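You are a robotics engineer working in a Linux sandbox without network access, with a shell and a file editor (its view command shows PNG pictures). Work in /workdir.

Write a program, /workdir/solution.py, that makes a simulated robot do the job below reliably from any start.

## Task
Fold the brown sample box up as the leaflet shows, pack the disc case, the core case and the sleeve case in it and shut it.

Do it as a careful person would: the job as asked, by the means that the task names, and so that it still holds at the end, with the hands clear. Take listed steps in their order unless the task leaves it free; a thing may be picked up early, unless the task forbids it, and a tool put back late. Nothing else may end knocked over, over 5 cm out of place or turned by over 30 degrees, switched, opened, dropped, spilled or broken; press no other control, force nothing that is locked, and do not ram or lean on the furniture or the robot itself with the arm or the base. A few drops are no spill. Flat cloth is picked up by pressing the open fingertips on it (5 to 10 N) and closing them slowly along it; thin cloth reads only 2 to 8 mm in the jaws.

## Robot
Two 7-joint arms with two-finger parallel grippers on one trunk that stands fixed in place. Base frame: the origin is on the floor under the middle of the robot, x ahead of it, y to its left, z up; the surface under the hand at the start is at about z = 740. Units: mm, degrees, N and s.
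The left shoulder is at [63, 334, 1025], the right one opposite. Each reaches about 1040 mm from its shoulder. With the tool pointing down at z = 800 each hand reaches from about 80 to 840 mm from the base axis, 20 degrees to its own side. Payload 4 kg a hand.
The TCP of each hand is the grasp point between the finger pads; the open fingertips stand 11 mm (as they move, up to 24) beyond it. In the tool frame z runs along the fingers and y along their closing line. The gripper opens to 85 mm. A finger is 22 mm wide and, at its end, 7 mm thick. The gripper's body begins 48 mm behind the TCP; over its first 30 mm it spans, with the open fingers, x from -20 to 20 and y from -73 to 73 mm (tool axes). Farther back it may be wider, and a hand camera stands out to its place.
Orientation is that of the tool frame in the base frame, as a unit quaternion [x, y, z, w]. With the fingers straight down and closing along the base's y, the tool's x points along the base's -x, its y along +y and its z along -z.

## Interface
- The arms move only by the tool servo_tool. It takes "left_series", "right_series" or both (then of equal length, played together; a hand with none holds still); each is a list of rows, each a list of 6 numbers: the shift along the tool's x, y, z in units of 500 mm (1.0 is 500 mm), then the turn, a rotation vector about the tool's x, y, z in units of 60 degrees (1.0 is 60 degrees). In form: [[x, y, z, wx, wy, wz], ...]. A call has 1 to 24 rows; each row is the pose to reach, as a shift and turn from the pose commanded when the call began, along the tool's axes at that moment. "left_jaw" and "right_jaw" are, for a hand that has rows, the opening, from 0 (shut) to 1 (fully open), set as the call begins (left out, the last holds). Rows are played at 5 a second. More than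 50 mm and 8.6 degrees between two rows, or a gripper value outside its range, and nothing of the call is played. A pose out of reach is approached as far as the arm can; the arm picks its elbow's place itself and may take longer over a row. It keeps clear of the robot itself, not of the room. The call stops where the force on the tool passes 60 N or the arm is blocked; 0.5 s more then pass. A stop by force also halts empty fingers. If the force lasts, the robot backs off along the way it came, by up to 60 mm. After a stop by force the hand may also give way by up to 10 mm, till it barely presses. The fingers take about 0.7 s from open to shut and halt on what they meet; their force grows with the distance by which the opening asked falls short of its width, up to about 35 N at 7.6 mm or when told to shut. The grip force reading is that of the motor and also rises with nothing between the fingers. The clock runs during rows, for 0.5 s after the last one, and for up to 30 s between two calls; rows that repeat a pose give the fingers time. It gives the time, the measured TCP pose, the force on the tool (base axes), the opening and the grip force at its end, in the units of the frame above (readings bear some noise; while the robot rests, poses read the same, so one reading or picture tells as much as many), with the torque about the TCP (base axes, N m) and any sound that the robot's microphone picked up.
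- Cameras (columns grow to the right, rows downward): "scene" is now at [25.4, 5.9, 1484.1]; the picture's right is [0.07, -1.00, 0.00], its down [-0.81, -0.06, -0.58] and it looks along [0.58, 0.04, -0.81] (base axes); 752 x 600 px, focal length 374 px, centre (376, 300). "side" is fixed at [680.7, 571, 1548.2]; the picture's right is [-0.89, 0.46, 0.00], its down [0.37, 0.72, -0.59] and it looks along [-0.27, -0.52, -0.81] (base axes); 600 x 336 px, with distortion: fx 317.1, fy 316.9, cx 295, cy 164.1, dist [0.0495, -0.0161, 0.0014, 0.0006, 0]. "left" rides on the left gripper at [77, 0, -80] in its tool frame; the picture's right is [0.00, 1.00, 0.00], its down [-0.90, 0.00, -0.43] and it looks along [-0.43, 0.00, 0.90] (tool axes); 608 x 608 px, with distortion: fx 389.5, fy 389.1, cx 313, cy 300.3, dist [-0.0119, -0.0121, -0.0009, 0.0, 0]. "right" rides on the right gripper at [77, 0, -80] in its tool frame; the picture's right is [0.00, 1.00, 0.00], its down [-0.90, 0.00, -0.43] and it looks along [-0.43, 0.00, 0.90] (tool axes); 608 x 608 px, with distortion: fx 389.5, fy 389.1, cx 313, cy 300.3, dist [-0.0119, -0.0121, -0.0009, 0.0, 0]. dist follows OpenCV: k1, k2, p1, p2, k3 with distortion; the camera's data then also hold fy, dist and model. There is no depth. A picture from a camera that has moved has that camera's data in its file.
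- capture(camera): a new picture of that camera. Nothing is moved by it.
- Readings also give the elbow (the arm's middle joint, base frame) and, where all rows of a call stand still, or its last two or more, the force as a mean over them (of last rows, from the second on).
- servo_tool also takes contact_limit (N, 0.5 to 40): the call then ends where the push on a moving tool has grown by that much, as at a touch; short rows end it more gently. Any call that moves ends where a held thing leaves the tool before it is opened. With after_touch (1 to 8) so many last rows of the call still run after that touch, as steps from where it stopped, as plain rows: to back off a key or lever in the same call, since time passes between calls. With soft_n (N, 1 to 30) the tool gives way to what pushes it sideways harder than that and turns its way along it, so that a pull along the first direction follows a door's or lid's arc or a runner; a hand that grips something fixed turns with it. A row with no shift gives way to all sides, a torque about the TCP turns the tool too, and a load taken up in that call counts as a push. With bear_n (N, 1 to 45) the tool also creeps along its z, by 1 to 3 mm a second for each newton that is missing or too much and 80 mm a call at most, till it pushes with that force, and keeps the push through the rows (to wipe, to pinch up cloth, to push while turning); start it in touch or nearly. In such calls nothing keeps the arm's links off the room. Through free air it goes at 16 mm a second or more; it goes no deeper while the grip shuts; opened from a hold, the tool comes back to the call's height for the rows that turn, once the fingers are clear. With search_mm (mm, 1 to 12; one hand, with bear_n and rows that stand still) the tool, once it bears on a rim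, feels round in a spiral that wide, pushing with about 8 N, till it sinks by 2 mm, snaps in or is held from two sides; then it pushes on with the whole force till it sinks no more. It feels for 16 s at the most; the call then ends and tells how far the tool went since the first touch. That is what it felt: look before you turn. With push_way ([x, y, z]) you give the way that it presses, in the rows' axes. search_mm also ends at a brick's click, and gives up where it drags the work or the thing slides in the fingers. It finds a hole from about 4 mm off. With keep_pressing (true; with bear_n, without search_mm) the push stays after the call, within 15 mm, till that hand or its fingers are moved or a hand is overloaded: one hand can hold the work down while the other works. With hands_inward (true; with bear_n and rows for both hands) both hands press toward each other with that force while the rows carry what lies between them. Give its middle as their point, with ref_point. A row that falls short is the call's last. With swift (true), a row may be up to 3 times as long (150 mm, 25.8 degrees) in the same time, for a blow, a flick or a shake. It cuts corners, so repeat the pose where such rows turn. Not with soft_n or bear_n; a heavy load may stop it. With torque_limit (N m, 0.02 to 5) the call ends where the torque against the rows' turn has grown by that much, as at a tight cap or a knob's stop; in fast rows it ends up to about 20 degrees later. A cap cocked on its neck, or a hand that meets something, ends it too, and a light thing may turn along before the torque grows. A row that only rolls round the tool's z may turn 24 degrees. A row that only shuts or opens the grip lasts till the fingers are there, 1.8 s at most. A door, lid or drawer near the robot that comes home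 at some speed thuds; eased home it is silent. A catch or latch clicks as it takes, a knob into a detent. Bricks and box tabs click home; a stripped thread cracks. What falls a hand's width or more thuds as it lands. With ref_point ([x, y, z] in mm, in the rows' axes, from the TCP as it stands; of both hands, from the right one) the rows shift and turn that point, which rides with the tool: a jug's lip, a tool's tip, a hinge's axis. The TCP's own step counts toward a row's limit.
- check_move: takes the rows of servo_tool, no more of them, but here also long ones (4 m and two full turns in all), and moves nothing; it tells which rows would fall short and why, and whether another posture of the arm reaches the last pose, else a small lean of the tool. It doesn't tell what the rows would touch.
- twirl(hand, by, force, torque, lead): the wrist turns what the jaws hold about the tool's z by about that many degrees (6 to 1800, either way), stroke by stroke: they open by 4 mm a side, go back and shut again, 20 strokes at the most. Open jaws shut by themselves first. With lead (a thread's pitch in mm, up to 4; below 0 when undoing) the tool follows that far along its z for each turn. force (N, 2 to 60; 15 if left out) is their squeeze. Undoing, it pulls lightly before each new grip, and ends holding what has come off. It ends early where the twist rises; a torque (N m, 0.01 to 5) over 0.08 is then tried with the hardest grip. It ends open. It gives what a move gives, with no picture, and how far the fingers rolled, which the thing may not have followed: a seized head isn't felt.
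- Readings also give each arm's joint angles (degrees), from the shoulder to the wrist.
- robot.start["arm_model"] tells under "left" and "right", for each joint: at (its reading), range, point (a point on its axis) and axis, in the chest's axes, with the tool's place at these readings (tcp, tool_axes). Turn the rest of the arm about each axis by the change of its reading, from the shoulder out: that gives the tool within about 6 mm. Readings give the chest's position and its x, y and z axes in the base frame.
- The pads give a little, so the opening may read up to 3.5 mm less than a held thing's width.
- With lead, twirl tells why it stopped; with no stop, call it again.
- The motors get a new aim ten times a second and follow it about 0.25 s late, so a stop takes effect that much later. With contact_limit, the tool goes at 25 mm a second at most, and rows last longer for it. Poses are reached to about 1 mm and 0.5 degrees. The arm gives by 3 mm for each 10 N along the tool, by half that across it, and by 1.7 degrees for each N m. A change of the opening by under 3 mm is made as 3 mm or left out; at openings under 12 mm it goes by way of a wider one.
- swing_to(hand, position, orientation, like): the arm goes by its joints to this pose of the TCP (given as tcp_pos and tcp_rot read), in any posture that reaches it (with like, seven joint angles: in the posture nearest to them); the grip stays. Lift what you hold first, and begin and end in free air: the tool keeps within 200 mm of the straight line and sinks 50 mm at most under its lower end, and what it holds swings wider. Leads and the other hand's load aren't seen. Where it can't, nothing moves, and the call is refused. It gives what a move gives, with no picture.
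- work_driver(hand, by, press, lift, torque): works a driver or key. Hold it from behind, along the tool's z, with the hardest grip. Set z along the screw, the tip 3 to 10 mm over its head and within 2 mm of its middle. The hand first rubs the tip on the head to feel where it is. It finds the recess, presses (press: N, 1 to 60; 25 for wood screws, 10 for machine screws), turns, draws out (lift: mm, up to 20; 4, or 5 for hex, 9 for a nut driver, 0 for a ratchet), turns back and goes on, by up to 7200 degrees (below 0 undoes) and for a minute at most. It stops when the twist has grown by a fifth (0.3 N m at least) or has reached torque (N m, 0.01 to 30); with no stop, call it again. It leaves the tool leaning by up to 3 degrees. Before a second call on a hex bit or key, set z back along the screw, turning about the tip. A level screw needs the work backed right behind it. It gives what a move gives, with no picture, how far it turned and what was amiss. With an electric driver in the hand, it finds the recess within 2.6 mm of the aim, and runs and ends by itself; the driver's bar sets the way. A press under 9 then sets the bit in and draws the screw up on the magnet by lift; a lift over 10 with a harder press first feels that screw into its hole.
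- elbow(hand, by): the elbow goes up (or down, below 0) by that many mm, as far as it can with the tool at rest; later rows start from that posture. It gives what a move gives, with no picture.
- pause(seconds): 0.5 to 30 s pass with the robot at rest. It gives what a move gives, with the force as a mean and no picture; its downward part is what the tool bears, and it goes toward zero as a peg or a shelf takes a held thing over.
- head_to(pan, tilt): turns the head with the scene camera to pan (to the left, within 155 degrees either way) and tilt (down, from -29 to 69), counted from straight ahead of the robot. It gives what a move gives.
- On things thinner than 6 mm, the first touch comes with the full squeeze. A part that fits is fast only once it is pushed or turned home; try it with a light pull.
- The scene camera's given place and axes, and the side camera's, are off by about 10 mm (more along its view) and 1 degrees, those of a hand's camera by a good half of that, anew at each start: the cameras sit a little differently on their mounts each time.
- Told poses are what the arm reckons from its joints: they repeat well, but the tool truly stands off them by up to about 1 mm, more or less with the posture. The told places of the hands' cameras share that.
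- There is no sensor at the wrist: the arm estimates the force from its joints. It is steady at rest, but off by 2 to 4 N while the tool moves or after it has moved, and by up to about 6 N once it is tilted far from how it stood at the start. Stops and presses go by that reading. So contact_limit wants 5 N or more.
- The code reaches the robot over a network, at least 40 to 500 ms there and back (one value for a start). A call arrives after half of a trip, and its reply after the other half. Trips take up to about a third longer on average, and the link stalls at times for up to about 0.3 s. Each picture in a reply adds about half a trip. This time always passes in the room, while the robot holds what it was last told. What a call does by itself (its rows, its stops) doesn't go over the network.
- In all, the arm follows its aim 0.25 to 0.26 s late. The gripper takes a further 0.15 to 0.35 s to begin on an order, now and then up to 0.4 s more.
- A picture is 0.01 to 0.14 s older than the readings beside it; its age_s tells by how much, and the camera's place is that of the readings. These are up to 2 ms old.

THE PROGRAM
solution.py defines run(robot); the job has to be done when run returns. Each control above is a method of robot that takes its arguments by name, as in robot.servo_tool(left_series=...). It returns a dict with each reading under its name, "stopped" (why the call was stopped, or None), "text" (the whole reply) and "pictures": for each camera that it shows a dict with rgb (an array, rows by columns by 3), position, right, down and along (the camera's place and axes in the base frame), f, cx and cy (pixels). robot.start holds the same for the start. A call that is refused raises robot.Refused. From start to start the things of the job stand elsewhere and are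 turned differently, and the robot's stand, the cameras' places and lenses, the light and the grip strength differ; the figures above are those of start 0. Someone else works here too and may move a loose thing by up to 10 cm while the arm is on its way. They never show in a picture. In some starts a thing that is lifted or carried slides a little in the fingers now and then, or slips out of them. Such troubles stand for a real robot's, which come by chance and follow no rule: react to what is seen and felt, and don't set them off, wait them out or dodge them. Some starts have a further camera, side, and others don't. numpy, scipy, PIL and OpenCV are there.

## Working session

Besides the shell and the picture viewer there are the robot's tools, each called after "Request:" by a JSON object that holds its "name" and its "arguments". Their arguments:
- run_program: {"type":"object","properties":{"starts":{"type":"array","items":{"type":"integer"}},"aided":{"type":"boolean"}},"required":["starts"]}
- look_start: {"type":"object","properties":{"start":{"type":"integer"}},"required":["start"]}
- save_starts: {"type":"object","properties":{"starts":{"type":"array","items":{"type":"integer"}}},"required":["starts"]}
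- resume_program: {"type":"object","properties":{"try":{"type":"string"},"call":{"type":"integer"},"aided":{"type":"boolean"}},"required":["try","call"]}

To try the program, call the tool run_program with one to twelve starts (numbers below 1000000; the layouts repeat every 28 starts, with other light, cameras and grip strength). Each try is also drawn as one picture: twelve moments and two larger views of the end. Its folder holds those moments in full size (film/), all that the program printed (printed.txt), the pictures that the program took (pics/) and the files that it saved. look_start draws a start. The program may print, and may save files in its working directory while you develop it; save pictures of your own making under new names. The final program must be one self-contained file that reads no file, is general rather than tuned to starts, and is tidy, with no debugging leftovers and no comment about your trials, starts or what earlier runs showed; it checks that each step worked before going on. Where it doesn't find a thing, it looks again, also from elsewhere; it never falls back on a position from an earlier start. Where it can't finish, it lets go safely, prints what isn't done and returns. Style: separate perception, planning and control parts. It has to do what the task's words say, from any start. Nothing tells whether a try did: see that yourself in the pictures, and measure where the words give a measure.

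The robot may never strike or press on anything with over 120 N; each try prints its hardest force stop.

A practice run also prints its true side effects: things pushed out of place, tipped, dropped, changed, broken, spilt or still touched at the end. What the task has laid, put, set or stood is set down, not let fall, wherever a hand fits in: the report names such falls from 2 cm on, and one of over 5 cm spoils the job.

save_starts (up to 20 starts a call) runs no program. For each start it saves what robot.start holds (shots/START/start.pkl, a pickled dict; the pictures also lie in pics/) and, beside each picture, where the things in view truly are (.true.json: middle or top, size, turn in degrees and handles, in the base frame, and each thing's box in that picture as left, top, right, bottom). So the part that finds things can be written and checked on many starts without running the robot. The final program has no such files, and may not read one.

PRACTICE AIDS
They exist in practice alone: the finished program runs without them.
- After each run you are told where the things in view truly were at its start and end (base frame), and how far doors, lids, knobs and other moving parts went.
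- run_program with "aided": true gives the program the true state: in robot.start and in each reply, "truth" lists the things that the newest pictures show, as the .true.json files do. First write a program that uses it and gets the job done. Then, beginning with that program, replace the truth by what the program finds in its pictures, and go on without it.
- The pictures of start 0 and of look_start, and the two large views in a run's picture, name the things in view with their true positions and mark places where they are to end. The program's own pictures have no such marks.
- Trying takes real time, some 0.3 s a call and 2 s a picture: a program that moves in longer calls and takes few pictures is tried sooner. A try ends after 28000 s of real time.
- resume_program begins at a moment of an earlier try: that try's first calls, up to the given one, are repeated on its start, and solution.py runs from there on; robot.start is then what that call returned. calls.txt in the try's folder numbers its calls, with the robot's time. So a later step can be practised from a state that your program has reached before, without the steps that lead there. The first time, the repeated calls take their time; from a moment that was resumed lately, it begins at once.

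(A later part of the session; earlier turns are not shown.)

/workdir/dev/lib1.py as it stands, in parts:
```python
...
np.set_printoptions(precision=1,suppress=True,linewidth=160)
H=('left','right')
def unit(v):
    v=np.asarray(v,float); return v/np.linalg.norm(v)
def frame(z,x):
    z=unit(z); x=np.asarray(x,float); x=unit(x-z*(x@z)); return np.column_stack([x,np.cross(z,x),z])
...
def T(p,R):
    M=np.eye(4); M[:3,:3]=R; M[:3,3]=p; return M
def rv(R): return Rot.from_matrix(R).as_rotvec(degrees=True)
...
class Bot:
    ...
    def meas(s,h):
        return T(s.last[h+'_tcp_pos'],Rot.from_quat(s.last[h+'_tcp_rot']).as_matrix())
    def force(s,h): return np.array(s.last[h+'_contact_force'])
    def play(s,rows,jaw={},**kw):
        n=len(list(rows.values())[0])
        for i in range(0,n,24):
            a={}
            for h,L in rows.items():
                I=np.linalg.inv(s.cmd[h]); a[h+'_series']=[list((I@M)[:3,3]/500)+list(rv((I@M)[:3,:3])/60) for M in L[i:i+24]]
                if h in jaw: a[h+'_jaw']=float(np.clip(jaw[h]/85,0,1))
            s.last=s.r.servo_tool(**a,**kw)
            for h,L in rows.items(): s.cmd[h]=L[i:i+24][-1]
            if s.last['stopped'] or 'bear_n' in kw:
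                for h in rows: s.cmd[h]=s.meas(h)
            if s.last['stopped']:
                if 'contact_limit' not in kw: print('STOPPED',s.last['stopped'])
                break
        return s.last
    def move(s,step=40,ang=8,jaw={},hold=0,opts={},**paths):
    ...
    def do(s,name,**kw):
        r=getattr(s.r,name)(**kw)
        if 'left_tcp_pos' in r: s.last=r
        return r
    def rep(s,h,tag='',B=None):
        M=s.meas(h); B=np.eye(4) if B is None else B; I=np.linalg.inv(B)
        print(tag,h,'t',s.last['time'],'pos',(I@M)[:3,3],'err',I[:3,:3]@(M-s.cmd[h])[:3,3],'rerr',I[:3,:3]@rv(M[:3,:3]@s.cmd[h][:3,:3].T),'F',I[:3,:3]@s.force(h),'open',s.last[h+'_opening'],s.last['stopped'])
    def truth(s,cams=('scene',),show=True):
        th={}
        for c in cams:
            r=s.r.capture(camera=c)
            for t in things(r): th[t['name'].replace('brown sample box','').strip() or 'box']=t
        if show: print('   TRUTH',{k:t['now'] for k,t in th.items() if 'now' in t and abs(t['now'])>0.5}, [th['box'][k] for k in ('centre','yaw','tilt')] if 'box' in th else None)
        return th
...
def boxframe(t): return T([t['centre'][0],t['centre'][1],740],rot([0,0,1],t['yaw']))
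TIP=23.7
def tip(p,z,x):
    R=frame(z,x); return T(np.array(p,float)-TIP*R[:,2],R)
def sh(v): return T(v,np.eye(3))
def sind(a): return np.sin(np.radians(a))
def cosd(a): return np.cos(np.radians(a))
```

```bash
cd /workdir; python3 - <<'E'
s=open('dev/lib1.py').read()
s=s.replace("H=('left','right')","H=('left','right')\nLOG=open('log.txt','w')\n_print=print\ndef print(*a): _print(*a,file=LOG,flush=True)")
s=s.replace("s.last[h+'_opening'],s.last['stopped'])","s.last[h+'_opening'],(s.last['stopped'] or '')[:60])")
s=s.replace("print(tag,h,'t',s.last['time'],'pos',(I@M)[:3,3],'err',I[:3,:3]@(M-s.cmd[h])[:3,3],'rerr',I[:3,:3]@rv(M[:3,:3]@s.cmd[h][:3,:3].T),'F',I[:3,:3]@s.force(h),'open',",
 "e=np.linalg.norm(rv(M[:3,:3]@s.cmd[h][:3,:3].T)); print(tag,h[0],s.last['time'],'tip',(I@M@sh([0,0,TIP]))[:3,3],'err',I[:3,:3]@(M-s.cmd[h])[:3,3],'R%.1f'%e if e>1 else '','F',I[:3,:3]@s.force(h),")
open('dev/lib1.py','w').write(s)
E
cat > dev/last.sh <<'E'
d=$(ls -d /workdir/runs/* | tail -1); echo $d; find $d -name log.txt | xargs cat | sed 's/  */ /g; s/\[ /[/g; s/ \]/]/g' | cut -c1-220
E
chmod +x dev/last.sh
cat > dev/e3.py <<'E'
def run(robot):
    b=Bot(robot)
    th=b.truth(); B=boxframe(th['box'])
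    zl=[sind(20),0,-cosd(20)]
    L=lambda z: B@tip([-30,0,z],zl,[0,-1,0])
    Rr=lambda x,z,t=0: B@tip([x,0,z],[-sind(t),0,-cosd(t)],[0,-1,0])
    b.move(left=L(40),right=Rr(152,40),jaw={'left':0,'right':0},hold=3)
    b.move(left=L(-5),step=3,opts=dict(contact_limit=6))
    b.move(left=sh([0,0,-9])@b.cmd['left'],hold=2); b.rep('left','press',B)
    b.move(right=Rr(152,-5),step=3,opts=dict(contact_limit=6)); b.rep('right','touch',B)
    z0=b.meas('right')[2,3]-740-TIP+0.5
    b.move(right=Rr(152,z0),hold=2)
    for x in range(148,135,-1):
        b.move(right=Rr(x,z0),hold=2); b.rep('right','in',B)
        if abs((B[:3,:3].T@b.force('right'))[0])>4.5: break
    r0=x-101.5-3.5
    for a in (3,6,10,15,20,30):
        b.move(right=Rr(101.5+3.5+r0*cosd(a),z0+r0*sind(a)*0.9),step=2,hold=2); b.rep('right','a%d'%a,B); th=b.truth()
    if th['right side']['now']<3: return
    def arc(a,r=30,t=0):
        return Rr(101.5+r*cosd(a)+1.5*sind(a)+3.5*cosd(t),1.5+r*sind(a)-1.5*cosd(a)+3.5*sind(t),t)
    for a in (45,60,75,90):
        b.move(right=arc(a,33),step=4,hold=2); b.rep('right','a%d'%a,B); b.truth()
    b.move(right=Rr(160,33),step=8,hold=2); b.truth()
    b.do('pause',seconds=10); b.truth()
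    b.move(right=[Rr(150,10),Rr(125,25),arc(90,25)],step=8,hold=2); b.truth()
    for x in (98,92,86):
        b.move(right=Rr(x,26),step=4,hold=2); b.rep('right','x%d'%x,B); b.truth()
        b.move(right=Rr(150,26),step=8,hold=2); b.truth()
    b.do('pause',seconds=10); b.truth()
E
cat dev/lib1.py dev/e3.py > solution.py
```

```text
(no output)
```

Request:
{"name": "run_program", "arguments": {"starts": [26], "aided": true}}

```text
start 26: the program ran to its end; ended at 42 s after 31 calls; force stops 0; side effects: sam box is still touched; picture: runs/007_start26/film.png
truly, at the start (base frame, mm): brown sample box middle [442.0, -42.0, 741.0], turned -84.0 degrees; disc case middle [516.0, 255.0, 750.0], turned -74.0 degrees; brown sample box inside top [444.0, -42.0, 743.0], turned -84.0 degrees; core case middle [458.0, 419.0, 750.0], turned 169.0 degrees; sleeve case middle [307.0, -285.0, 750.0], turned -147.0 degrees; brown sample box right back ear middle [536.0, -155.0, 741.0], turned to 0.0 degrees (shut 90.0, open 0.0); brown sample box right side middle [455.0, -164.0, 741.0], turned to 0.0 degrees (shut 90.0, open 0.0); brown sample box right lid wing middle [615.0, -137.0, 741.0], turned to 0.0 degrees (shut 90.0, open 0.0); brown sample box back wall middle [524.0, -34.0, 741.0], turned to -0.0 degrees (shut 90.0, open 0.0); brown sample box lid middle [601.0, -25.0, 741.0], turned to -0.0 degrees (shut 90.0, open 0.0); brown sample box right front ear middle [372.0, -172.0, 741.0], turned to -0.0 degrees (shut 90.0, open 0.0); brown sample box left back ear middle [511.0, 88.0, 741.0], turned to 0.0 degrees (shut 90.0, open 0.0); brown sample box left side middle [429.0, 79.0, 741.0], turned to 0.0 degrees (shut 90.0, open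 0.0); brown sample box front wall middle [360.0, -51.0, 741.0], turned to -0.0 degrees (shut 90.0, open 0.0); brown sample box left lid wing middle [591.0, 86.0, 741.0], turned to 0.0 degrees (shut 90.0, open 0.0); brown sample box lid flap middle [673.0, -18.0, 741.0], turned to 0.0 degrees (shut 90.0, open 0.0)
truly, at the end (base frame, mm): brown sample box middle [442.0, -37.0, 741.0], turned -84.0 degrees; disc case middle [516.0, 255.0, 750.0], turned -74.0 degrees; brown sample box inside top [444.0, -37.0, 743.0], turned -84.0 degrees; core case middle [458.0, 419.0, 750.0], turned 169.0 degrees; sleeve case middle [307.0, -285.0, 750.0], turned -147.0 degrees; brown sample box right side middle [455.0, -159.0, 741.0], turned to 0.0 degrees (shut 90.0, open 0.0); brown sample box right back ear middle [536.0, -150.0, 742.0], turned to 0.1 degrees (shut 90.0, open 0.0); brown sample box front wall middle [360.0, -46.0, 741.0], turned to 0.0 degrees (shut 90.0, open 0.0); brown sample box left side middle [429.0, 84.0, 742.0], turned to 0.0 degrees (shut 90.0, open 0.0); brown sample box right front ear middle [371.0, -168.0, 742.0], turned to 0.1 degrees (shut 90.0, open 0.0); brown sample box back wall middle [524.0, -29.0, 741.0], turned to 0.0 degrees (shut 90.0, open 0.0); brown sample box wall top middle [337.0, -49.0, 742.0], turned to -0.0 degrees (shut 90.0, open 0.0); brown sample box left back ear middle [511.0, 92.0, 742.0], turned to 0.0 degrees (shut 90.0, open 0.0); brown sample box left front ear middle [346.0, 75.0, 742.0], turned to -0.0 degrees (shut 90.0, open 0.0); brown sample box inner wall middle [313.0, -51.0, 742.0], turned to -0.0 degrees (shut 90.0, open 0.0); brown sample box lid middle [601.0, -21.0, 741.0], turned to -0.0 degrees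 (shut 90.0, open 0.0)
truly, parts that move: brown sample box right back ear turns from 90 (shut) to 0 (open) degrees: 0 at the start, 0 to 0.1 on the way, 0.1 at the end; brown sample box right side turns from 90 (shut) to 0 (open) degrees: 0 at the start, -0.1 to 0.1 on the way, 0 at the end; brown sample box right lid wing turns from 90 (shut) to 0 (open) degrees: 0 at the start, 0 to 0 on the way, 0 at the end; brown sample box back wall turns from 90 (shut) to 0 (open) degrees: -0 at the start, -0 to -0 on the way, 0 at the end; brown sample box lid turns from 90 (shut) to 0 (open) degrees: -0 at the start, -0 to -0 on the way, -0 at the end; brown sample box right front ear turns from 90 (shut) to 0 (open) degrees: -0 at the start, -0 to 0.1 on the way, 0.1 at the end; brown sample box left back ear turns from 90 (shut) to 0 (open) degrees: 0 at the start, 0 to 0 on the way, 0 at the end; brown sample box left side turns from 90 (shut) to 0 (open) degrees: 0 at the start, 0 to 0 on the way, 0 at the end
```

```bash
/workdir/dev/last.sh
```

```text
/workdir/runs/007_start26
 TRUTH {} [[442.0, -42.0, 741.0], -84.0, 0]
press l 8.4 tip [-29.8 0.1 3.9] err [0.1 0.1 8.3] F [-5.5 -4.3 17.8] 0.0 
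touch r 12.4 tip [150.8 -0. -0.1] err [0. 0. 0.] F [0.9 -0.1 0.8] 0.0 stopped in row 15 (right hand): the force on the tool change
in r 15.1 tip [149. -0.1 0.3] err [1. -0.2 -0.1] F [0.2 1. 0.3] 0.0 
in r 16.4 tip [148.5 -0. 0.3] err [1.5 -0.1 -0.1] F [1.9 0.8 0.4] 0.0 
in r 17.8 tip [148.2 0. 0.1] err [2.2 -0.1 -0.3] F [2.9 0.6 0.3] 0.0 
in r 19.1 tip [147.6 0.2 0.4] err [2.5 0.1 0.] F [3.9 0.7 0.6] 0.0 
in r 20.4 tip [146. 0.4 0.4] err [1.9 0.3 0.] F [3.2 0.4 0.5] 0.0 
in r 21.8 tip [144.9 -0.1 0.6] err [1.9 -0.1 0.2] F [3. 1.1 0.6] 0.0 
in r 23.1 tip [144.5 0.1 0.6] err [2.5 -0. 0.2] F [3.7 0.4 0.8] 0.0 
in r 24.4 tip [141.7 0.8 2.6] err [0.6 0.7 2.2] F [1.6 -1. 5.3] 0.0 
in r 25.8 tip [141.1 0.7 2.5] err [1.1 0.6 2.1] F [2.1 -0.4 5.6] 0.0 
in r 27.1 tip [140.3 0.6 2.5] err [1.3 0.4 2.1] F [2.1 -0.2 5.3] 0.0 
in r 28.5 tip [139.6 0.8 2.7] err [1.6 0.6 2.3] F [2.2 -0.2 5.6] 0.0 
in r 29.8 tip [137.9 0.6 2.8] err [0.9 0.5 2.4] F [2.3 -0.5 6.] 0.0 
in r 31.1 tip [137.8 0.5 2.8] err [1.7 0.4 2.4] F [3.2 -0.6 7.8] 0.0 
a3 r 32.4 tip [135.9 0.3 3.1] err [0. 0.2 1.2] F [-1.3 -0.1 4.4] 0.0 
 TRUTH {} [[442.0, -37.0, 741.0], -84.0, 0]
a6 r 34.1 tip [137.2 -0.1 3.2] err [1.4 -0.2 -0.1] F [-0.4 -0.3 1.8] 0.0 
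 TRUTH {} [[442.0, -37.0, 741.0], -84.0, 0]
a10 r 35.7 tip [136.2 0.1 5.2] err [0.7 -0. -0.] F [-1.7 -0.4 0.6] 0.0 
 TRUTH {} [[442.0, -37.0, 741.0], -84.0, 0]
a15 r 37.6 tip [135.9 0.2 7.8] err [1. 0.1 0.2] F [-1.1 -0.1 0.] 0.0 
 TRUTH {} [[442.0, -37.0, 741.0], -84.0, 0]
a20 r 39.5 tip [135. -0. 10.] err [0.9 -0.1 0.1] F [-0.6 -0.7 0.] 0.0 
 TRUTH {} [[442.0, -37.0, 741.0], -84.0, 0]
a30 r 41.6 tip [132.5 -0.1 13.8] err [0.7 -0.2 -0.6] F [-1.7 0.2 1.] 0.0 
 TRUTH {} [[442.0, -37.0, 741.0], -84.0, 0]
```

```bash
cd /workdir; python3 -c "
from PIL import Image
a=Image.open('runs/005_start26/pics/017_left.png').rotate(180).crop((270,290,370,410)).resize((500,600),Image.BICUBIC)
b=Image.open('runs/005_start26/pics/019_left.png').rotate(180).crop((270,290,370,410)).resize((500,600),Image.BICUBIC)
import glob
c=Image.open(sorted(glob.glob('runs/005_start26/pics/*_right.png'))[1]).rotate(180).crop((180,40,420,328)).resize((500,600),Image.BICUBIC)
W=Image.new('RGB',(1500,600)); W.paste(a,(0,0)); W.paste(b,(500,0)); W.paste(c,(1000,0)); W=W.point(lambda v:int(255*(v/255)**.6)); W.save('/tmp/a.png')"
cat > dev/e4.py <<'E'
def run(robot):
    b=Bot(robot)
    th=b.truth(); B=boxframe(th['box'])
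    Rr=lambda x,z,t=0: B@tip([x,0,z],[-sind(t),0,-cosd(t)],[0,-1,0])
    b.move(right=Rr(190,30),jaw={'right':0},hold=3)
    b.move(right=Rr(190,-5),step=3,opts=dict(contact_limit=6)); b.rep('right','touch',B)
    b.move(right=Rr(190,-7),hold=2); b.rep('right','press',B)
    for x in (1,2,4,6,8,10,14,18,22):
        b.move(right=Rr(190+x,-7),hold=2); b.rep('right','slide',B)
    b.move(right=Rr(210,30))
    zl=[0,0,-1]
    L=lambda z: B@tip([-60,0,z],zl,[0,-1,0])
    b.move(left=L(40),jaw={'left':0},hold=3)
    b.move(left=L(-5),step=3,opts=dict(contact_limit=6))
    b.move(left=sh([0,0,-9])@b.cmd['left'],hold=2); b.rep('left','press',B)
    # hook: inner pad edge of the lower finger
    def hook(x,z,t):
        R=frame([-sind(t),0,-cosd(t)],[0,-1,0]); o=R[:,1]*np.sign(R[0,1])
        return B@T(np.array([x,0,z])-11*R[:,2]-42.5*o,R)
    t=20
    b.move(right=hook(150,25,t),jaw={'right':85},hold=3); b.rep('right','',B)
    b.move(right=hook(150,-5,t),step=3,opts=dict(contact_limit=6)); b.rep('right','touch',B)
    z0=b.meas('right')[2,3]-hook(150,0,t)[2,3]; print('z0',z0); z0+=.4
    for x in range(145,132,-1):
        b.move(right=hook(x,z0,t),hold=2); b.rep('right','in %d'%x,B); b.rep('left','   ',B)
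        if (np.linalg.inv(B)[:3,:3]@(b.meas('right')-b.cmd['right'])[:3,3])[0]>2.2: break
    r0=x-101.5
    for a in (3,6,10,15,20,30):
        b.move(right=hook(101.5+r0*cosd(a),z0+r0*sind(a)*0.9,t),step=2,hold=2); b.rep('right','a%d'%a,B); th=b.truth()
E
cat dev/lib1.py dev/e4.py > solution.py
```

```text
(no output)
```

Request:
{"name": "run_program", "arguments": {"starts": [26], "aided": true}}

```text
start 26: the program ran to its end; ended at 58 s after 41 calls; force stops 0; side effects: sam box is still touched; picture: runs/008_start26/film.png
truly, at the start (base frame, mm): brown sample box middle [442.0, -42.0, 741.0], turned -84.0 degrees; disc case middle [516.0, 255.0, 750.0], turned -74.0 degrees; brown sample box inside top [444.0, -42.0, 743.0], turned -84.0 degrees; core case middle [458.0, 419.0, 750.0], turned 169.0 degrees; sleeve case middle [307.0, -285.0, 750.0], turned -147.0 degrees; brown sample box right back ear middle [536.0, -155.0, 741.0], turned to 0.0 degrees (shut 90.0, open 0.0); brown sample box right side middle [455.0, -164.0, 741.0], turned to 0.0 degrees (shut 90.0, open 0.0); brown sample box right lid wing middle [615.0, -137.0, 741.0], turned to 0.0 degrees (shut 90.0, open 0.0); brown sample box back wall middle [524.0, -34.0, 741.0], turned to -0.0 degrees (shut 90.0, open 0.0); brown sample box lid middle [601.0, -25.0, 741.0], turned to -0.0 degrees (shut 90.0, open 0.0); brown sample box right front ear middle [372.0, -172.0, 741.0], turned to -0.0 degrees (shut 90.0, open 0.0); brown sample box left back ear middle [511.0, 88.0, 741.0], turned to 0.0 degrees (shut 90.0, open 0.0); brown sample box left side middle [429.0, 79.0, 741.0], turned to 0.0 degrees (shut 90.0, open 0.0); brown sample box front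 wall middle [360.0, -51.0, 741.0], turned to -0.0 degrees (shut 90.0, open 0.0); brown sample box left lid wing middle [591.0, 86.0, 741.0], turned to 0.0 degrees (shut 90.0, open 0.0); brown sample box lid flap middle [673.0, -18.0, 741.0], turned to 0.0 degrees (shut 90.0, open 0.0)
truly, at the end (base frame, mm): brown sample box middle [442.0, -42.0, 741.0], turned -84.0 degrees; disc case middle [516.0, 255.0, 750.0], turned -74.0 degrees; brown sample box inside top [444.0, -42.0, 743.0], turned -84.0 degrees; core case middle [458.0, 419.0, 750.0], turned 169.0 degrees; sleeve case middle [307.0, -285.0, 750.0], turned -147.0 degrees; brown sample box right side middle [455.0, -164.0, 741.0], turned to -0.0 degrees (shut 90.0, open 0.0); brown sample box left side middle [430.0, 79.0, 742.0], turned to 0.0 degrees (shut 90.0, open 0.0); brown sample box right back ear middle [536.0, -155.0, 742.0], turned to 0.0 degrees (shut 90.0, open 0.0); brown sample box right front ear middle [372.0, -172.0, 742.0], turned to 0.0 degrees (shut 90.0, open 0.0); brown sample box front wall middle [360.0, -51.0, 742.0], turned to 0.0 degrees (shut 90.0, open 0.0); brown sample box back wall middle [524.0, -34.0, 742.0], turned to 0.0 degrees (shut 90.0, open 0.0); brown sample box left back ear middle [511.0, 88.0, 742.0], turned to 0.0 degrees (shut 90.0, open 0.0); brown sample box left front ear middle [346.0, 70.0, 742.0], turned to 0.0 degrees (shut 90.0, open 0.0); brown sample box wall top middle [337.0, -53.0, 742.0], turned to -0.0 degrees (shut 90.0, open 0.0); brown sample box inner wall middle [313.0, -56.0, 742.0], turned to -0.0 degrees (shut 90.0, open 0.0); brown sample box right lid wing middle [615.0, -137.0, 742.0], turned to -0.0 degrees (shut 90.0, open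 0.0)
truly, parts that move: brown sample box right back ear turns from 90 (shut) to 0 (open) degrees: 0 at the start, 0 to 0.1 on the way, 0 at the end; brown sample box right side turns from 90 (shut) to 0 (open) degrees: 0 at the start, 0 to 0 on the way, -0 at the end; brown sample box right lid wing turns from 90 (shut) to 0 (open) degrees: 0 at the start, 0 to 0 on the way, -0 at the end; brown sample box back wall turns from 90 (shut) to 0 (open) degrees: -0 at the start, -0 to -0 on the way, 0 at the end; brown sample box lid turns from 90 (shut) to 0 (open) degrees: -0 at the start, -0 to -0 on the way, -0 at the end; brown sample box right front ear turns from 90 (shut) to 0 (open) degrees: -0 at the start, -0 to -0 on the way, 0 at the end; brown sample box left back ear turns from 90 (shut) to 0 (open) degrees: 0 at the start, 0 to 0 on the way, 0 at the end; brown sample box left side turns from 90 (shut) to 0 (open) degrees: 0 at the start, 0 to 0.1 on the way, 0 at the end
```

```bash
/workdir/dev/last.sh
```

```text
/workdir/runs/008_start26
 TRUTH {} [[442.0, -42.0, 741.0], -84.0, 0]
touch r 6.3 tip [189.5 -0.2 0.] err [0. 0. 0.] F [-0.3 -1.1 1.8] 0.0 stopped in row 12 (right hand): the force on the tool change
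press r 7.6 tip [189.5 -0.1 -0.1] err [-0.5 -0.1 6.9] F [-1. -4.5 16.4] 0.0 
slide r 9.0 tip [189.4 -0.1 -0.1] err [-1.5 -0.1 6.9] F [-2.7 -5.8 16.8] 0.0 
slide r 10.3 tip [189.5 -0.1 -0.1] err [-2.4 -0.1 6.9] F [-3.9 -5.7 16.8] 0.0 
slide r 11.7 tip [189.5 -0. -0.1] err [-4.4 -0. 6.9] F [-6.8 -5.5 16.6] 0.0 
slide r 13.0 tip [189.9 -0.2 0.] err [-6. -0.2 7.] F [-9. -5. 16.3] 0.0 
slide r 14.4 tip [191.6 0.6 0.1] err [-6.2 0.6 7.1] F [-9. -4.1 16.] 0.0 
slide r 15.8 tip [194.2 1.3 0.1] err [-5.6 1.3 7.1] F [-8.8 -3.4 15.1] 0.0 
slide r 17.1 tip [197.6 2. 0.1] err [-6.2 1.9 7.1] F [-8.4 -1.2 15.3] 0.0 
slide r 18.4 tip [202. 2.4 0.2] err [-5.9 2.3 7.2] F [-7.9 -0.2 14.7] 0.0 
slide r 19.8 tip [206.2 2.8 0.3] err [-5.6 2.6 7.3] F [-9. 0.3 15.3] 0.0 
press l 28.8 tip [-59.8 -0.2 3.] err [0.1 0.2 8.6] F [-3.9 -3.1 18.9] 0.0 
 r 30.7 tip [106.1 -0.8 28.6] err [0.4 -0.9 1.] F [0.5 -1.2 0.1] 85.2 
touch r 33.4 tip [105.6 -1.5 4.2] err [0. 0. 0.] F [-0.9 -0.6 2.2] 85.2 stopped in row 10 (right hand): the force on the tool change
z0 1.6275250800140384
in 145 r 34.7 tip [101. 0.9 4.] err [0.3 0.9 -0.6] F [-1. 0.1 -0.4] 85.2 
 l 34.7 tip [-59.7 -0.3 3.4] err [0.2 0.1 9.] F [0.2 0.1 1.5] 0.0 
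in 144 r 36.1 tip [100.1 0.7 4.3] err [0.3 0.7 -0.3] F [-0.7 0.3 0.3] 85.2 
 l 36.1 tip [-59.7 -0.3 3.4] err [0.2 0.1 9.] F [0.2 0.1 1.5] 0.0 
in 143 r 37.4 tip [99.1 0.9 4.1] err [0.4 0.9 -0.5] F [-0.3 -0.1 0.] 85.2 
 l 37.4 tip [-59.7 -0.3 3.4] err [0.2 0.1 9.] F [0.3 0.1 1.5] 0.0 
in 142 r 38.8 tip [98.1 1.1 4.1] err [0.4 1.1 -0.5] F [0.3 -0.2 0.1] 85.2 
 l 38.8 tip [-59.8 -0.3 3.4] err [0.1 0.1 9.] F [0.2 0.1 1.5] 0.0 
in 141 r 40.1 tip [97.3 1. 4.3] err [0.6 1. -0.3] F [0. 0.1 0.4] 85.2 
 l 40.1 tip [-59.8 -0.3 3.4] err [0.1 0.1 9.] F [0.1 0.3 1.4] 0.0 
in 140 r 41.4 tip [96.3 1.1 5.1] err [0.6 1.1 0.5] F [0.7 -0.1 2.5] 85.2 
 l 41.4 tip [-59.8 -0.3 3.4] err [0.1 0.1 9.] F [0.2 0.3 1.5] 0.0 
in 139 r 42.8 tip [96.2 1.1 5.1] err [1.4 1.1 0.5] F [1.6 -0.3 3.6] 85.2 
 l 42.8 tip [-59.8 -0.3 3.4] err [0.1 0.1 9.] F [0.1 0.3 1.4] 0.0 
in 138 r 44.1 tip [95.4 1.5 5.5] err [1.5 1.5 0.9] F [1.6 -0.2 4.] 85.2 
 l 44.1 tip [-59.8 -0.3 3.4] err [0.1 0.1 9.] F [0. 0.4 1.5] 0.0 
in 137 r 45.5 tip [94.3 1.1 5.7] err [1.5 1.1 1.1] F [2.2 0.4 3.4] 85.2 
 l 45.5 tip [-59.8 -0.3 3.4] err [0.1 0.1 9.] F [0. 0.4 1.5] 0.0 
in 136 r 46.8 tip [94.2 1. 5.7] err [2.3 1. 1.1] F [2.2 0.5 3.6] 85.2 
 l 46.8 tip [-59.8 -0.2 3.4] err [0.1 0.2 9.] F [-0. 0.5 1.4] 0.0 
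a3 r 48.1 tip [93. 1.2 6.6] err [1.3 1.2 0.4] F [0.3 -0.6 2.7] 85.2 
 TRUTH {} [[442.0, -42.0, 741.0], -84.0, 0]
a6 r 49.9 tip [92.1 1.3 7.4] err [0.6 1.3 -0.4] F [0.3 -0. 0.6] 85.2 
 TRUTH {} [[442.0, -42.0, 741.0], -84.0, 0]
a10 r 51.8 tip [91.9 1. 9.9] err [0.7 1.1 -0.1] F [-0.1 -0.8 1.4] 85.2 
 TRUTH {} [[442.0, -42.0, 741.0], -84.0, 0]
a15 r 53.7 tip [92. 1. 12.4] err [1.4 1. -0.2] F [-0.5 -0.6 0.8] 85.2 
 TRUTH {} [[442.0, -42.0, 741.0], -84.0, 0]
a20 r 55.6 tip [90.4 0.8 14.6] err [0.8 0.8 -0.6] F [0.6 -0.5 1.2] 85.2 
 TRUTH {} [[442.0, -42.0, 741.0], -84.0, 0]
a30 r 57.6 tip [88.3 0.7 19.8] err [1.2 0.7 -0.3] F [0.4 -0.3 0.8] 85.2 
 TRUTH {} [[442.0, -42.0, 741.0], -84.0, 0]
```

View /tmp/a.png

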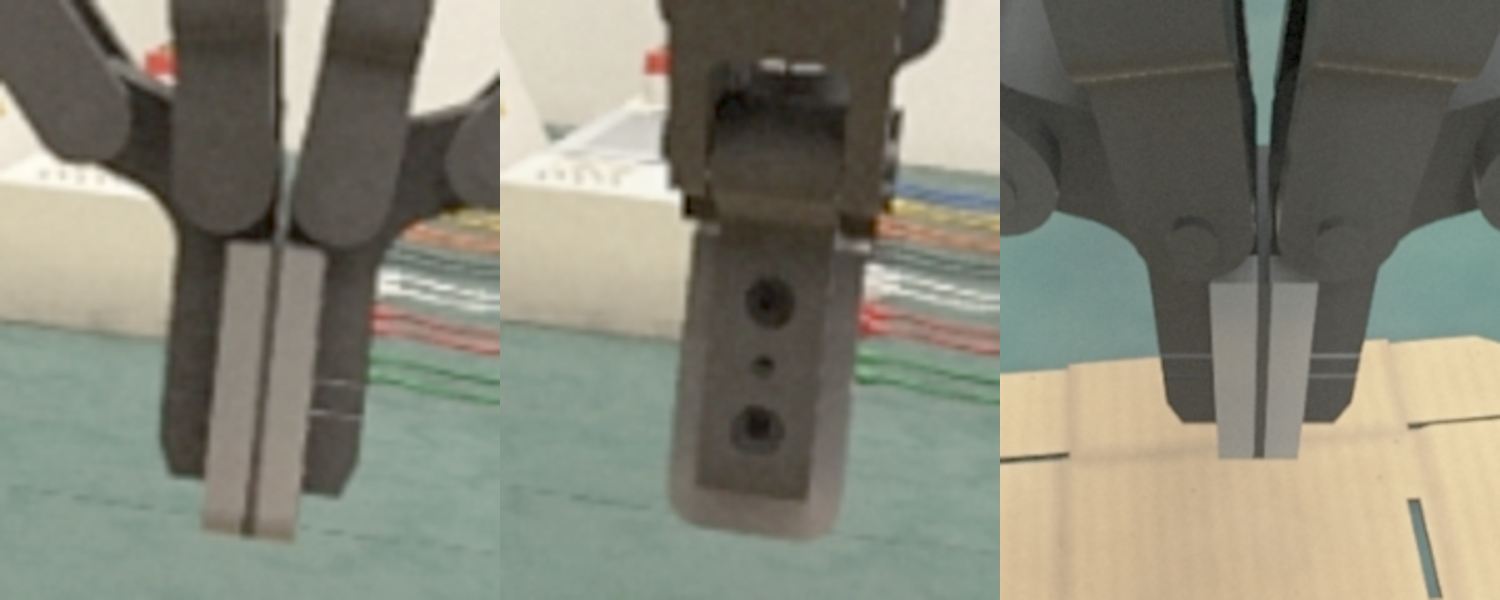

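```bash
cd /workdir; python3 - <<'E'
s=open('dev/lib1.py').read()
s=s.replace("""        n=len(list(rows.values())[0])
        for i in range(0,n,24):""","""        n=len(list(rows.values())[0]); moving=list(rows)
        rows=dict(rows)
        if 'bear_n' not in kw:
            for h in H:
                if h not in rows: rows[h]=[s.cmd[h]]*n
        for i in range(0,n,24):""")
s=s.replace("for h in rows: s.cmd[h]=s.meas(h)","for h in moving: s.cmd[h]=s.meas(h)")
open('dev/lib1.py','w').write(s)
s=open('dev/e3.py').read()
s=s.replace("zl=[sind(20),0,-cosd(20)]","zl=[sind(10),0,-cosd(10)]").replace("tip([-30,0,z]","tip([-50,0,z]").replace("b.rep('right','in',B)","b.rep('right','in',B); b.rep('left','',B)").replace("3.5","6.3").replace("+0.5","+0.4")
open('dev/e3.py','w').write(s)
E
cat dev/lib1.py dev/e3.py > solution.py
```

```text
(no output)
```

Request:
{"name": "run_program", "arguments": {"starts": [26], "aided": true}}

```text
start 26: the program ran to its end; ended at 42 s after 31 calls; force stops 0; side effects: sam box is still touched; picture: runs/009_start26/film.png
truly, at the start (base frame, mm): brown sample box middle [442.0, -42.0, 741.0], turned -84.0 degrees; disc case middle [516.0, 255.0, 750.0], turned -74.0 degrees; brown sample box inside top [444.0, -42.0, 743.0], turned -84.0 degrees; core case middle [458.0, 419.0, 750.0], turned 169.0 degrees; sleeve case middle [307.0, -285.0, 750.0], turned -147.0 degrees; brown sample box right back ear middle [536.0, -155.0, 741.0], turned to 0.0 degrees (shut 90.0, open 0.0); brown sample box right side middle [455.0, -164.0, 741.0], turned to 0.0 degrees (shut 90.0, open 0.0); brown sample box right lid wing middle [615.0, -137.0, 741.0], turned to 0.0 degrees (shut 90.0, open 0.0);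 brown sample box back wall middle [524.0, -34.0, 741.0], turned to -0.0 degrees (shut 90.0, open 0.0); brown sample box lid middle [601.0, -25.0, 741.0], turned to -0.0 degrees (shut 90.0, open 0.0); brown sample box right front ear middle [372.0, -172.0, 741.0], turned to -0.0 degrees (shut 90.0, open 0.0); brown sample box left back ear middle [511.0, 88.0, 741.0], turned to 0.0 degrees (shut 90.0, open 0.0); brown sample box left side middle [429.0, 79.0, 741.0], turned to 0.0 degrees (shut 90.0, open 0.0); brown sample box front wall middle [360.0, -51.0, 741.0], turned to -0.0 degrees (shut 90.0, open 0.0); brown sample box left lid wing middle [591.0, 86.0, 741.0], turned to 0.0 degrees (shut 90.0, open 0.0); brown sample box lid flap middle [673.0, -18.0, 741.0], turned to 0.0 degrees (shut 90.0, open 0.0)
truly, at the end (base frame, mm): brown sample box middle [442.0, -37.0, 741.0], turned -84.0 degrees; disc case middle [516.0, 255.0, 750.0], turned -74.0 degrees; brown sample box inside top [444.0, -37.0, 743.0], turned -84.0 degrees; core case middle [458.0, 419.0, 750.0], turned 169.0 degrees; sleeve case middle [307.0, -285.0, 750.0], turned -147.0 degrees; brown sample box right side middle [454.0, -159.0, 741.0], turned to -0.0 degrees (shut 90.0, open 0.0); brown sample box left side middle [430.0, 84.0, 742.0], turned to 0.0 degrees (shut 90.0, open 0.0); brown sample box right back ear middle [535.0, -150.0, 742.0], turned to 0.1 degrees (shut 90.0, open 0.0); brown sample box right front ear middle [370.0, -167.0, 742.0], turned to 0.1 degrees (shut 90.0, open 0.0); brown sample box front wall middle [360.0, -45.0, 741.0], turned to 0.0 degrees (shut 90.0, open 0.0); brown sample box back wall middle [524.0, -29.0, 741.0], turned to 0.0 degrees (shut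 90.0, open 0.0); brown sample box left front ear middle [346.0, 76.0, 742.0], turned to 0.0 degrees (shut 90.0, open 0.0); brown sample box left back ear middle [511.0, 92.0, 742.0], turned to 0.0 degrees (shut 90.0, open 0.0); brown sample box wall top middle [336.0, -48.0, 742.0], turned to -0.0 degrees (shut 90.0, open 0.0); brown sample box inner wall middle [313.0, -50.0, 742.0], turned to -0.0 degrees (shut 90.0, open 0.0); brown sample box right lid wing middle [614.0, -133.0, 742.0], turned to 0.0 degrees (shut 90.0, open 0.0)
truly, parts that move: brown sample box right back ear turns from 90 (shut) to 0 (open) degrees: 0 at the start, 0 to 0.1 on the way, 0.1 at the end; brown sample box right side turns from 90 (shut) to 0 (open) degrees: 0 at the start, -0.1 to 0.1 on the way, -0 at the end; brown sample box right lid wing turns from 90 (shut) to 0 (open) degrees: 0 at the start, 0 to 0 on the way, 0 at the end; brown sample box back wall turns from 90 (shut) to 0 (open) degrees: -0 at the start, -0 to -0 on the way, 0 at the end; brown sample box lid turns from 90 (shut) to 0 (open) degrees: -0 at the start, -0 to -0 on the way, -0 at the end; brown sample box right front ear turns from 90 (shut) to 0 (open) degrees: -0 at the start, -0 to 0.1 on the way, 0.1 at the end; brown sample box left back ear turns from 90 (shut) to 0 (open) degrees: 0 at the start, 0 to 0 on the way, 0 at the end; brown sample box left side turns from 90 (shut) to 0 (open) degrees: 0 at the start, 0 to 0.1 on the way, 0 at the end
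```

```bash
/workdir/dev/last.sh
```

```text
/workdir/runs/009_start26
 TRUTH {} [[442.0, -42.0, 741.0], -84.0, 0]
press l 8.2 tip [-49.6 -0.5 3.5] err [0.1 0.1 8.5] F [-5. -5.8 18.2] 0.0 
touch r 12.3 tip [151.7 -0.5 0.] err [0. 0. 0.] F [-0. -0.1 0.1] 0.0 stopped in row 15 (right hand): the force on the tool change
in r 14.9 tip [148.7 0.8 0.6] err [0.7 0.7 0.2] F [-0.1 0.4 -0.1] 0.0 
 l 14.9 tip [-50. -0.7 3.9] err [-0.2 -0.1 8.9] F [-0.7 -1. 2.8] 0.0 
in r 16.3 tip [148.4 0.7 0.5] err [1.4 0.6 0.1] F [2.2 0.3 -0.1] 0.0 
 l 16.3 tip [-49.9 -0.7 3.9] err [-0.1 -0.1 8.9] F [-1. -0.9 2.6] 0.0 
in r 17.6 tip [146.5 0.9 0.4] err [0.5 0.8 0.] F [1.7 0. 0.8] 0.0 
 l 17.6 tip [-49.5 -0.7 3.9] err [0.2 -0. 8.9] F [-0.3 -0.8 2.9] 0.0 
in r 18.9 tip [145.8 -0.1 0.4] err [0.8 -0.2 0.] F [1.3 -0. 0.3] 0.0 
 l 18.9 tip [-49.9 -0.8 3.9] err [-0.1 -0.2 8.9] F [-0.7 -1.1 2.9] 0.0 
in r 20.3 tip [145.8 -0.1 0.4] err [1.7 -0.2 0.] F [2.2 -0.3 0.5] 0.0 
 l 20.3 tip [-49.9 -0.8 3.9] err [-0.1 -0.2 8.9] F [-1.2 -1.3 2.8] 0.0 
in r 21.6 tip [144.1 0. 0.6] err [1.1 -0.1 0.2] F [1. -0.2 0.9] 0.0 
 l 21.6 tip [-49.6 -0.7 3.9] err [0.1 -0. 8.9] F [-0.3 -0.7 2.7] 0.0 
in r 22.9 tip [143.8 -0. 0.7] err [1.8 -0.1 0.3] F [2. -0.3 0.6] 0.0 
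 l 22.9 tip [-49.8 -0.6 3.9] err [-0.1 0. 8.9] F [-0.5 -0.7 2.9] 0.0 
in r 24.3 tip [141.7 0.4 2.1] err [0.6 0.3 1.7] F [2. -0.8 5.3] 0.0 
 l 24.3 tip [-50. -0.7 3.9] err [-0.2 -0.1 8.9] F [-0.7 -0.3 2.7] 0.0 
in r 25.7 tip [141.5 0.4 2.3] err [1.4 0.3 1.9] F [2.3 -0.8 5.1] 0.0 
 l 25.7 tip [-49.9 -0.7 3.9] err [-0.1 -0.1 8.9] F [-0.9 -0.4 2.7] 0.0 
in r 27.1 tip [140.3 0.7 2.6] err [1.2 0.6 2.2] F [2.5 -0.3 5.3] 0.0 
 l 27.1 tip [-49.9 -0.7 3.9] err [-0.1 -0.1 8.9] F [-1. -0.3 2.6] 0.0 
in r 28.4 tip [139. 0.9 2.7] err [0.9 0.8 2.3] F [2.6 0.6 5.4] 0.0 
 l 28.4 tip [-49.9 -0.7 3.9] err [-0.1 -0.1 8.9] F [-1. -0.5 2.6] 0.0 
in r 29.8 tip [138.9 0.9 2.7] err [1.8 0.8 2.3] F [3.3 0.5 6.9] 0.0 
 l 29.8 tip [-49.9 -0.7 3.9] err [-0.1 -0.1 8.9] F [-0.9 -0.4 2.6] 0.0 
in r 31.1 tip [137.9 1. 2.8] err [1.7 0.9 2.4] F [3. 0.5 6.9] 0.0 
 l 31.1 tip [-49.9 -0.7 3.9] err [-0.1 -0.1 8.9] F [-0.9 -0.3 2.6] 0.0 
a3 r 32.4 tip [136.5 0.3 2.9] err [0.5 0.2 1.2] F [0.5 1.4 3.4] 0.0 
 TRUTH {} [[442.0, -37.0, 741.0], -84.0, 0]
a6 r 34.1 tip [136.3 0.1 3.] err [0.4 0.1 -0.1] F [-0.8 0.8 1.] 0.0 
 TRUTH {} [[442.0, -37.0, 741.0], -84.0, 0]
a10 r 35.8 tip [136.3 0.4 4.1] err [0.7 0.3 -0.7] F [-0.3 0.3 0.4] 0.0 
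 TRUTH {} [[442.0, -37.0, 741.0], -84.0, 0]
a15 r 37.6 tip [135.3 0. 6.6] err [0.3 -0. -0.4] F [0.3 0.2 0.1] 0.0 
 TRUTH {} [[442.0, -37.0, 741.0], -84.0, 0]
a20 r 39.5 tip [135. 0.1 8.9] err [0.7 -0. -0.2] F [1. -0.2 -0.1] 0.0 
 TRUTH {} [[442.0, -37.0, 741.0], -84.0, 0]
a30 r 41.6 tip [132.8 -0.1 13.1] err [0.6 -0.2 0.] F [-0.8 0.5 0.9] 0.0 
 TRUTH {} [[442.0, -37.0, 741.0], -84.0, 0]
```

```bash
cd /workdir; cat > dev/e3.py <<'E'
def run(robot):
    b=Bot(robot)
    th=b.truth(); B=boxframe(th['box'])
    zl=[sind(10),0,-cosd(10)]
    L=lambda z: B@tip([-50,0,z],zl,[0,-1,0])
    Rr=lambda x,z,t=0: B@tip([x,0,z],[-sind(t),0,-cosd(t)],[0,-1,0])
    b.move(left=L(20),right=Rr(154,20),jaw={'left':0,'right':0},hold=3)
    b.move(right=Rr(154,-5),step=3,opts=dict(contact_limit=6)); b.rep('right','touch',B)
    z0=b.meas('right')[2,3]-740-TIP+0.3
    b.move(left=L(3.9),step=5,hold=1)
    b.move(left=L(-6),step=3,hold=2); b.rep('left','press',B)
    b.last=robot.servo_tool(right_series=[[0]*6]*2);  b.rep('left','norows',B)
    for x in range(150,140,-1):
        b.move(right=Rr(x,z0),hold=2); b.rep('right','in',B)
        if abs((B[:3,:3].T@b.force('right'))[0])>5: break
    b.rep('left','',B)
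    r0=x-101.5-6.3
    for a in (3,6,10,15,20,30):
        b.move(right=Rr(101.5+6.3+r0*cosd(a),z0+r0*sind(a)),step=2,hold=2); b.rep('right','a%d'%a,B); th=b.truth()
    if th['right side']['now']<3: return
    def arc(a,r=30,t=0):
        return Rr(101.5+r*cosd(a)+1.5*sind(a)+6.3*cosd(t),1.5+r*sind(a)-1.5*cosd(a)+6.3*sind(t),t)
    for a in (45,60,75,90):
        b.move(right=arc(a,36),step=4,hold=2); b.rep('right','a%d'%a,B); b.truth()
    b.move(right=Rr(160,33),step=8,hold=2); b.truth()
    b.do('pause',seconds=10); b.truth(); b.rep('left','',B)
    b.move(right=[Rr(150,10),Rr(125,25),arc(90,33)],step=8,hold=2); b.truth()
    for x in (98,92,86):
        b.move(right=Rr(x,26),step=4,hold=2); b.rep('right','x%d'%x,B); b.truth()
        b.move(right=Rr(150,26),step=8,hold=2); b.truth()
    b.do('pause',seconds=10); b.truth()
E
cat dev/lib1.py dev/e3.py > solution.py
```

```text
(no output)
```

Request:
{"name": "run_program", "arguments": {"starts": [26], "aided": true}}

```text
start 26: the program ran to its end; ended at 32 s after 25 calls; force stops 0; side effects: sam box is still touched; picture: runs/010_start26/film.png
truly, at the start (base frame, mm): brown sample box middle [442.0, -42.0, 741.0], turned -84.0 degrees; disc case middle [516.0, 255.0, 750.0], turned -74.0 degrees; brown sample box inside top [444.0, -42.0, 743.0], turned -84.0 degrees; core case middle [458.0, 419.0, 750.0], turned 169.0 degrees; sleeve case middle [307.0, -285.0, 750.0], turned -147.0 degrees; brown sample box right back ear middle [536.0, -155.0, 741.0], turned to 0.0 degrees (shut 90.0, open 0.0); brown sample box right side middle [455.0, -164.0, 741.0], turned to 0.0 degrees (shut 90.0, open 0.0); brown sample box right lid wing middle [615.0, -137.0, 741.0],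 turned to 0.0 degrees (shut 90.0, open 0.0); brown sample box back wall middle [524.0, -34.0, 741.0], turned to -0.0 degrees (shut 90.0, open 0.0); brown sample box lid middle [601.0, -25.0, 741.0], turned to -0.0 degrees (shut 90.0, open 0.0); brown sample box right front ear middle [372.0, -172.0, 741.0], turned to -0.0 degrees (shut 90.0, open 0.0); brown sample box left back ear middle [511.0, 88.0, 741.0], turned to 0.0 degrees (shut 90.0, open 0.0); brown sample box left side middle [429.0, 79.0, 741.0], turned to 0.0 degrees (shut 90.0, open 0.0); brown sample box front wall middle [360.0, -51.0, 741.0], turned to -0.0 degrees (shut 90.0, open 0.0); brown sample box left lid wing middle [591.0, 86.0, 741.0], turned to 0.0 degrees (shut 90.0, open 0.0); brown sample box lid flap middle [673.0, -18.0, 741.0], turned to 0.0 degrees (shut 90.0, open 0.0)
truly, at the end (base frame, mm): brown sample box middle [442.0, -42.0, 741.0], turned -84.0 degrees; disc case middle [516.0, 255.0, 750.0], turned -74.0 degrees; brown sample box inside top [444.0, -42.0, 743.0], turned -84.0 degrees; core case middle [458.0, 419.0, 750.0], turned 169.0 degrees; sleeve case middle [307.0, -285.0, 750.0], turned -147.0 degrees; brown sample box right side middle [455.0, -164.0, 741.0], turned to 0.0 degrees (shut 90.0, open 0.0); brown sample box left side middle [430.0, 79.0, 741.0], turned to 0.1 degrees (shut 90.0, open 0.0); brown sample box right back ear middle [536.0, -155.0, 742.0], turned to 0.0 degrees (shut 90.0, open 0.0); brown sample box right front ear middle [372.0, -172.0, 742.0], turned to -0.0 degrees (shut 90.0, open 0.0); brown sample box front wall middle [361.0, -51.0, 742.0], turned to 0.0 degrees (shut 90.0, open 0.0); brown sample box back wall middle [524.0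, -34.0, 741.0], turned to 0.1 degrees (shut 90.0, open 0.0); brown sample box left back ear middle [511.0, 88.0, 742.0], turned to 0.1 degrees (shut 90.0, open 0.0); brown sample box left front ear middle [346.0, 70.0, 742.0], turned to 0.0 degrees (shut 90.0, open 0.0); brown sample box wall top middle [337.0, -53.0, 742.0], turned to -0.0 degrees (shut 90.0, open 0.0); brown sample box inner wall middle [314.0, -56.0, 742.0], turned to -0.0 degrees (shut 90.0, open 0.0); brown sample box right lid wing middle [615.0, -137.0, 742.0], turned to -0.0 degrees (shut 90.0, open 0.0)
truly, parts that move: brown sample box right back ear turns from 90 (shut) to 0 (open) degrees: 0 at the start, 0 to 0 on the way, 0 at the end; brown sample box right side turns from 90 (shut) to 0 (open) degrees: 0 at the start, 0 to 11.4 on the way, 0 at the end; brown sample box right lid wing turns from 90 (shut) to 0 (open) degrees: 0 at the start, 0 to 0 on the way, -0 at the end; brown sample box back wall turns from 90 (shut) to 0 (open) degrees: -0 at the start, -0 to 0.1 on the way, 0.1 at the end; brown sample box lid turns from 90 (shut) to 0 (open) degrees: -0 at the start, -0 to -0 on the way, -0 at the end; brown sample box right front ear turns from 90 (shut) to 0 (open) degrees: -0 at the start, -0 to -0 on the way, -0 at the end; brown sample box left back ear turns from 90 (shut) to 0 (open) degrees: 0 at the start, 0 to 0.1 on the way, 0.1 at the end; brown sample box left side turns from 90 (shut) to 0 (open) degrees: 0 at the start, 0 to 0.1 on the way, 0.1 at the end
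```

```bash
/workdir/dev/last.sh
```

```text
/workdir/runs/010_start26
 TRUTH {} [[442.0, -42.0, 741.0], -84.0, 0]
touch r 6.1 tip [153.4 -0.4 0.1] err [0. 0. 0.] F [-0.5 -0.8 1.7] 0.0 stopped in row 9 (right hand): the force on the tool changed
press l 9.8 tip [-49.8 -0.3 3.2] err [0.2 -0.3 9.2] F [-5.4 -3.6 16.5] 0.0 
norows l 11.0 tip [-49.7 -0.3 3.2] err [0.3 -0.3 9.2] F [-5.4 -3.4 16.4] 0.0 
in r 12.3 tip [150.6 -0.2 0.6] err [0.5 -0.3 0.2] F [0.8 -0.6 0.4] 0.0 
in r 13.7 tip [149.5 0.8 0.4] err [0.4 0.6 0.] F [0.4 -0.1 0.3] 0.0 
in r 15.0 tip [148.2 0.9 1.] err [0.1 0.7 0.6] F [0.3 0.2 0.2] 0.0 
in r 16.3 tip [148.3 0.8 0.3] err [1.2 0.6 -0.1] F [2.3 1. 1.1] 0.0 
in r 17.7 tip [148.1 0.7 0.4] err [1.9 0.5 0.] F [4.3 1.2 -0.1] 0.0 
in r 19.0 tip [148.1 0.7 0.4] err [2.9 0.5 0.] F [4.3 1.2 -0.1] 0.0 
in r 20.4 tip [148. 0.7 0.4] err [3.7 0.6 0.] F [5.8 1.1 0.2] 0.0 
 l 20.4 tip [-49.7 -0.2 3.2] err [0.3 -0.2 9.2] F [-5.5 -3.3 16.5] 0.0 
a3 r 21.8 tip [147.8 0.6 1.8] err [3.6 0.5 -0.5] F [5.8 1.9 -0.3] 0.0 
 TRUTH {'right side': 2.2} [[442.0, -42.0, 741.0], -84.0, 0]
a6 r 23.5 tip [147.9 0.9 3.5] err [3.8 0.8 -0.7] F [5.5 1.9 -0.7] 0.0 
 TRUTH {'right side': 4.4} [[442.0, -42.0, 741.0], -84.0, 0]
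a10 r 25.4 tip [147.4 0.5 5.9] err [3.7 0.4 -0.8] F [5.2 1.5 -1.7] 0.0 
 TRUTH {'right side': 7.7} [[442.0, -42.0, 741.0], -84.0, 0]
a15 r 27.3 tip [146.9 0.6 8.6] err [3.9 0.5 -1.2] F [6.4 1.2 -0.7] 0.0 
 TRUTH {'right side': 11.4} [[442.0, -42.0, 741.0], -84.0, 0]
a20 r 29.1 tip [142.5 0.7 13.] err [0.5 0.5 0.2] F [-0.5 0.4 0.] 0.0 
 TRUTH {} [[442.0, -42.0, 741.0], -84.0, 0]
a30 r 31.4 tip [140.1 0.1 18.4] err [0.8 -0. -0.1] F [-1.2 -0.4 -0.5] 0.0 
 TRUTH {} [[442.0, -42.0, 741.0], -84.0, 0]
```

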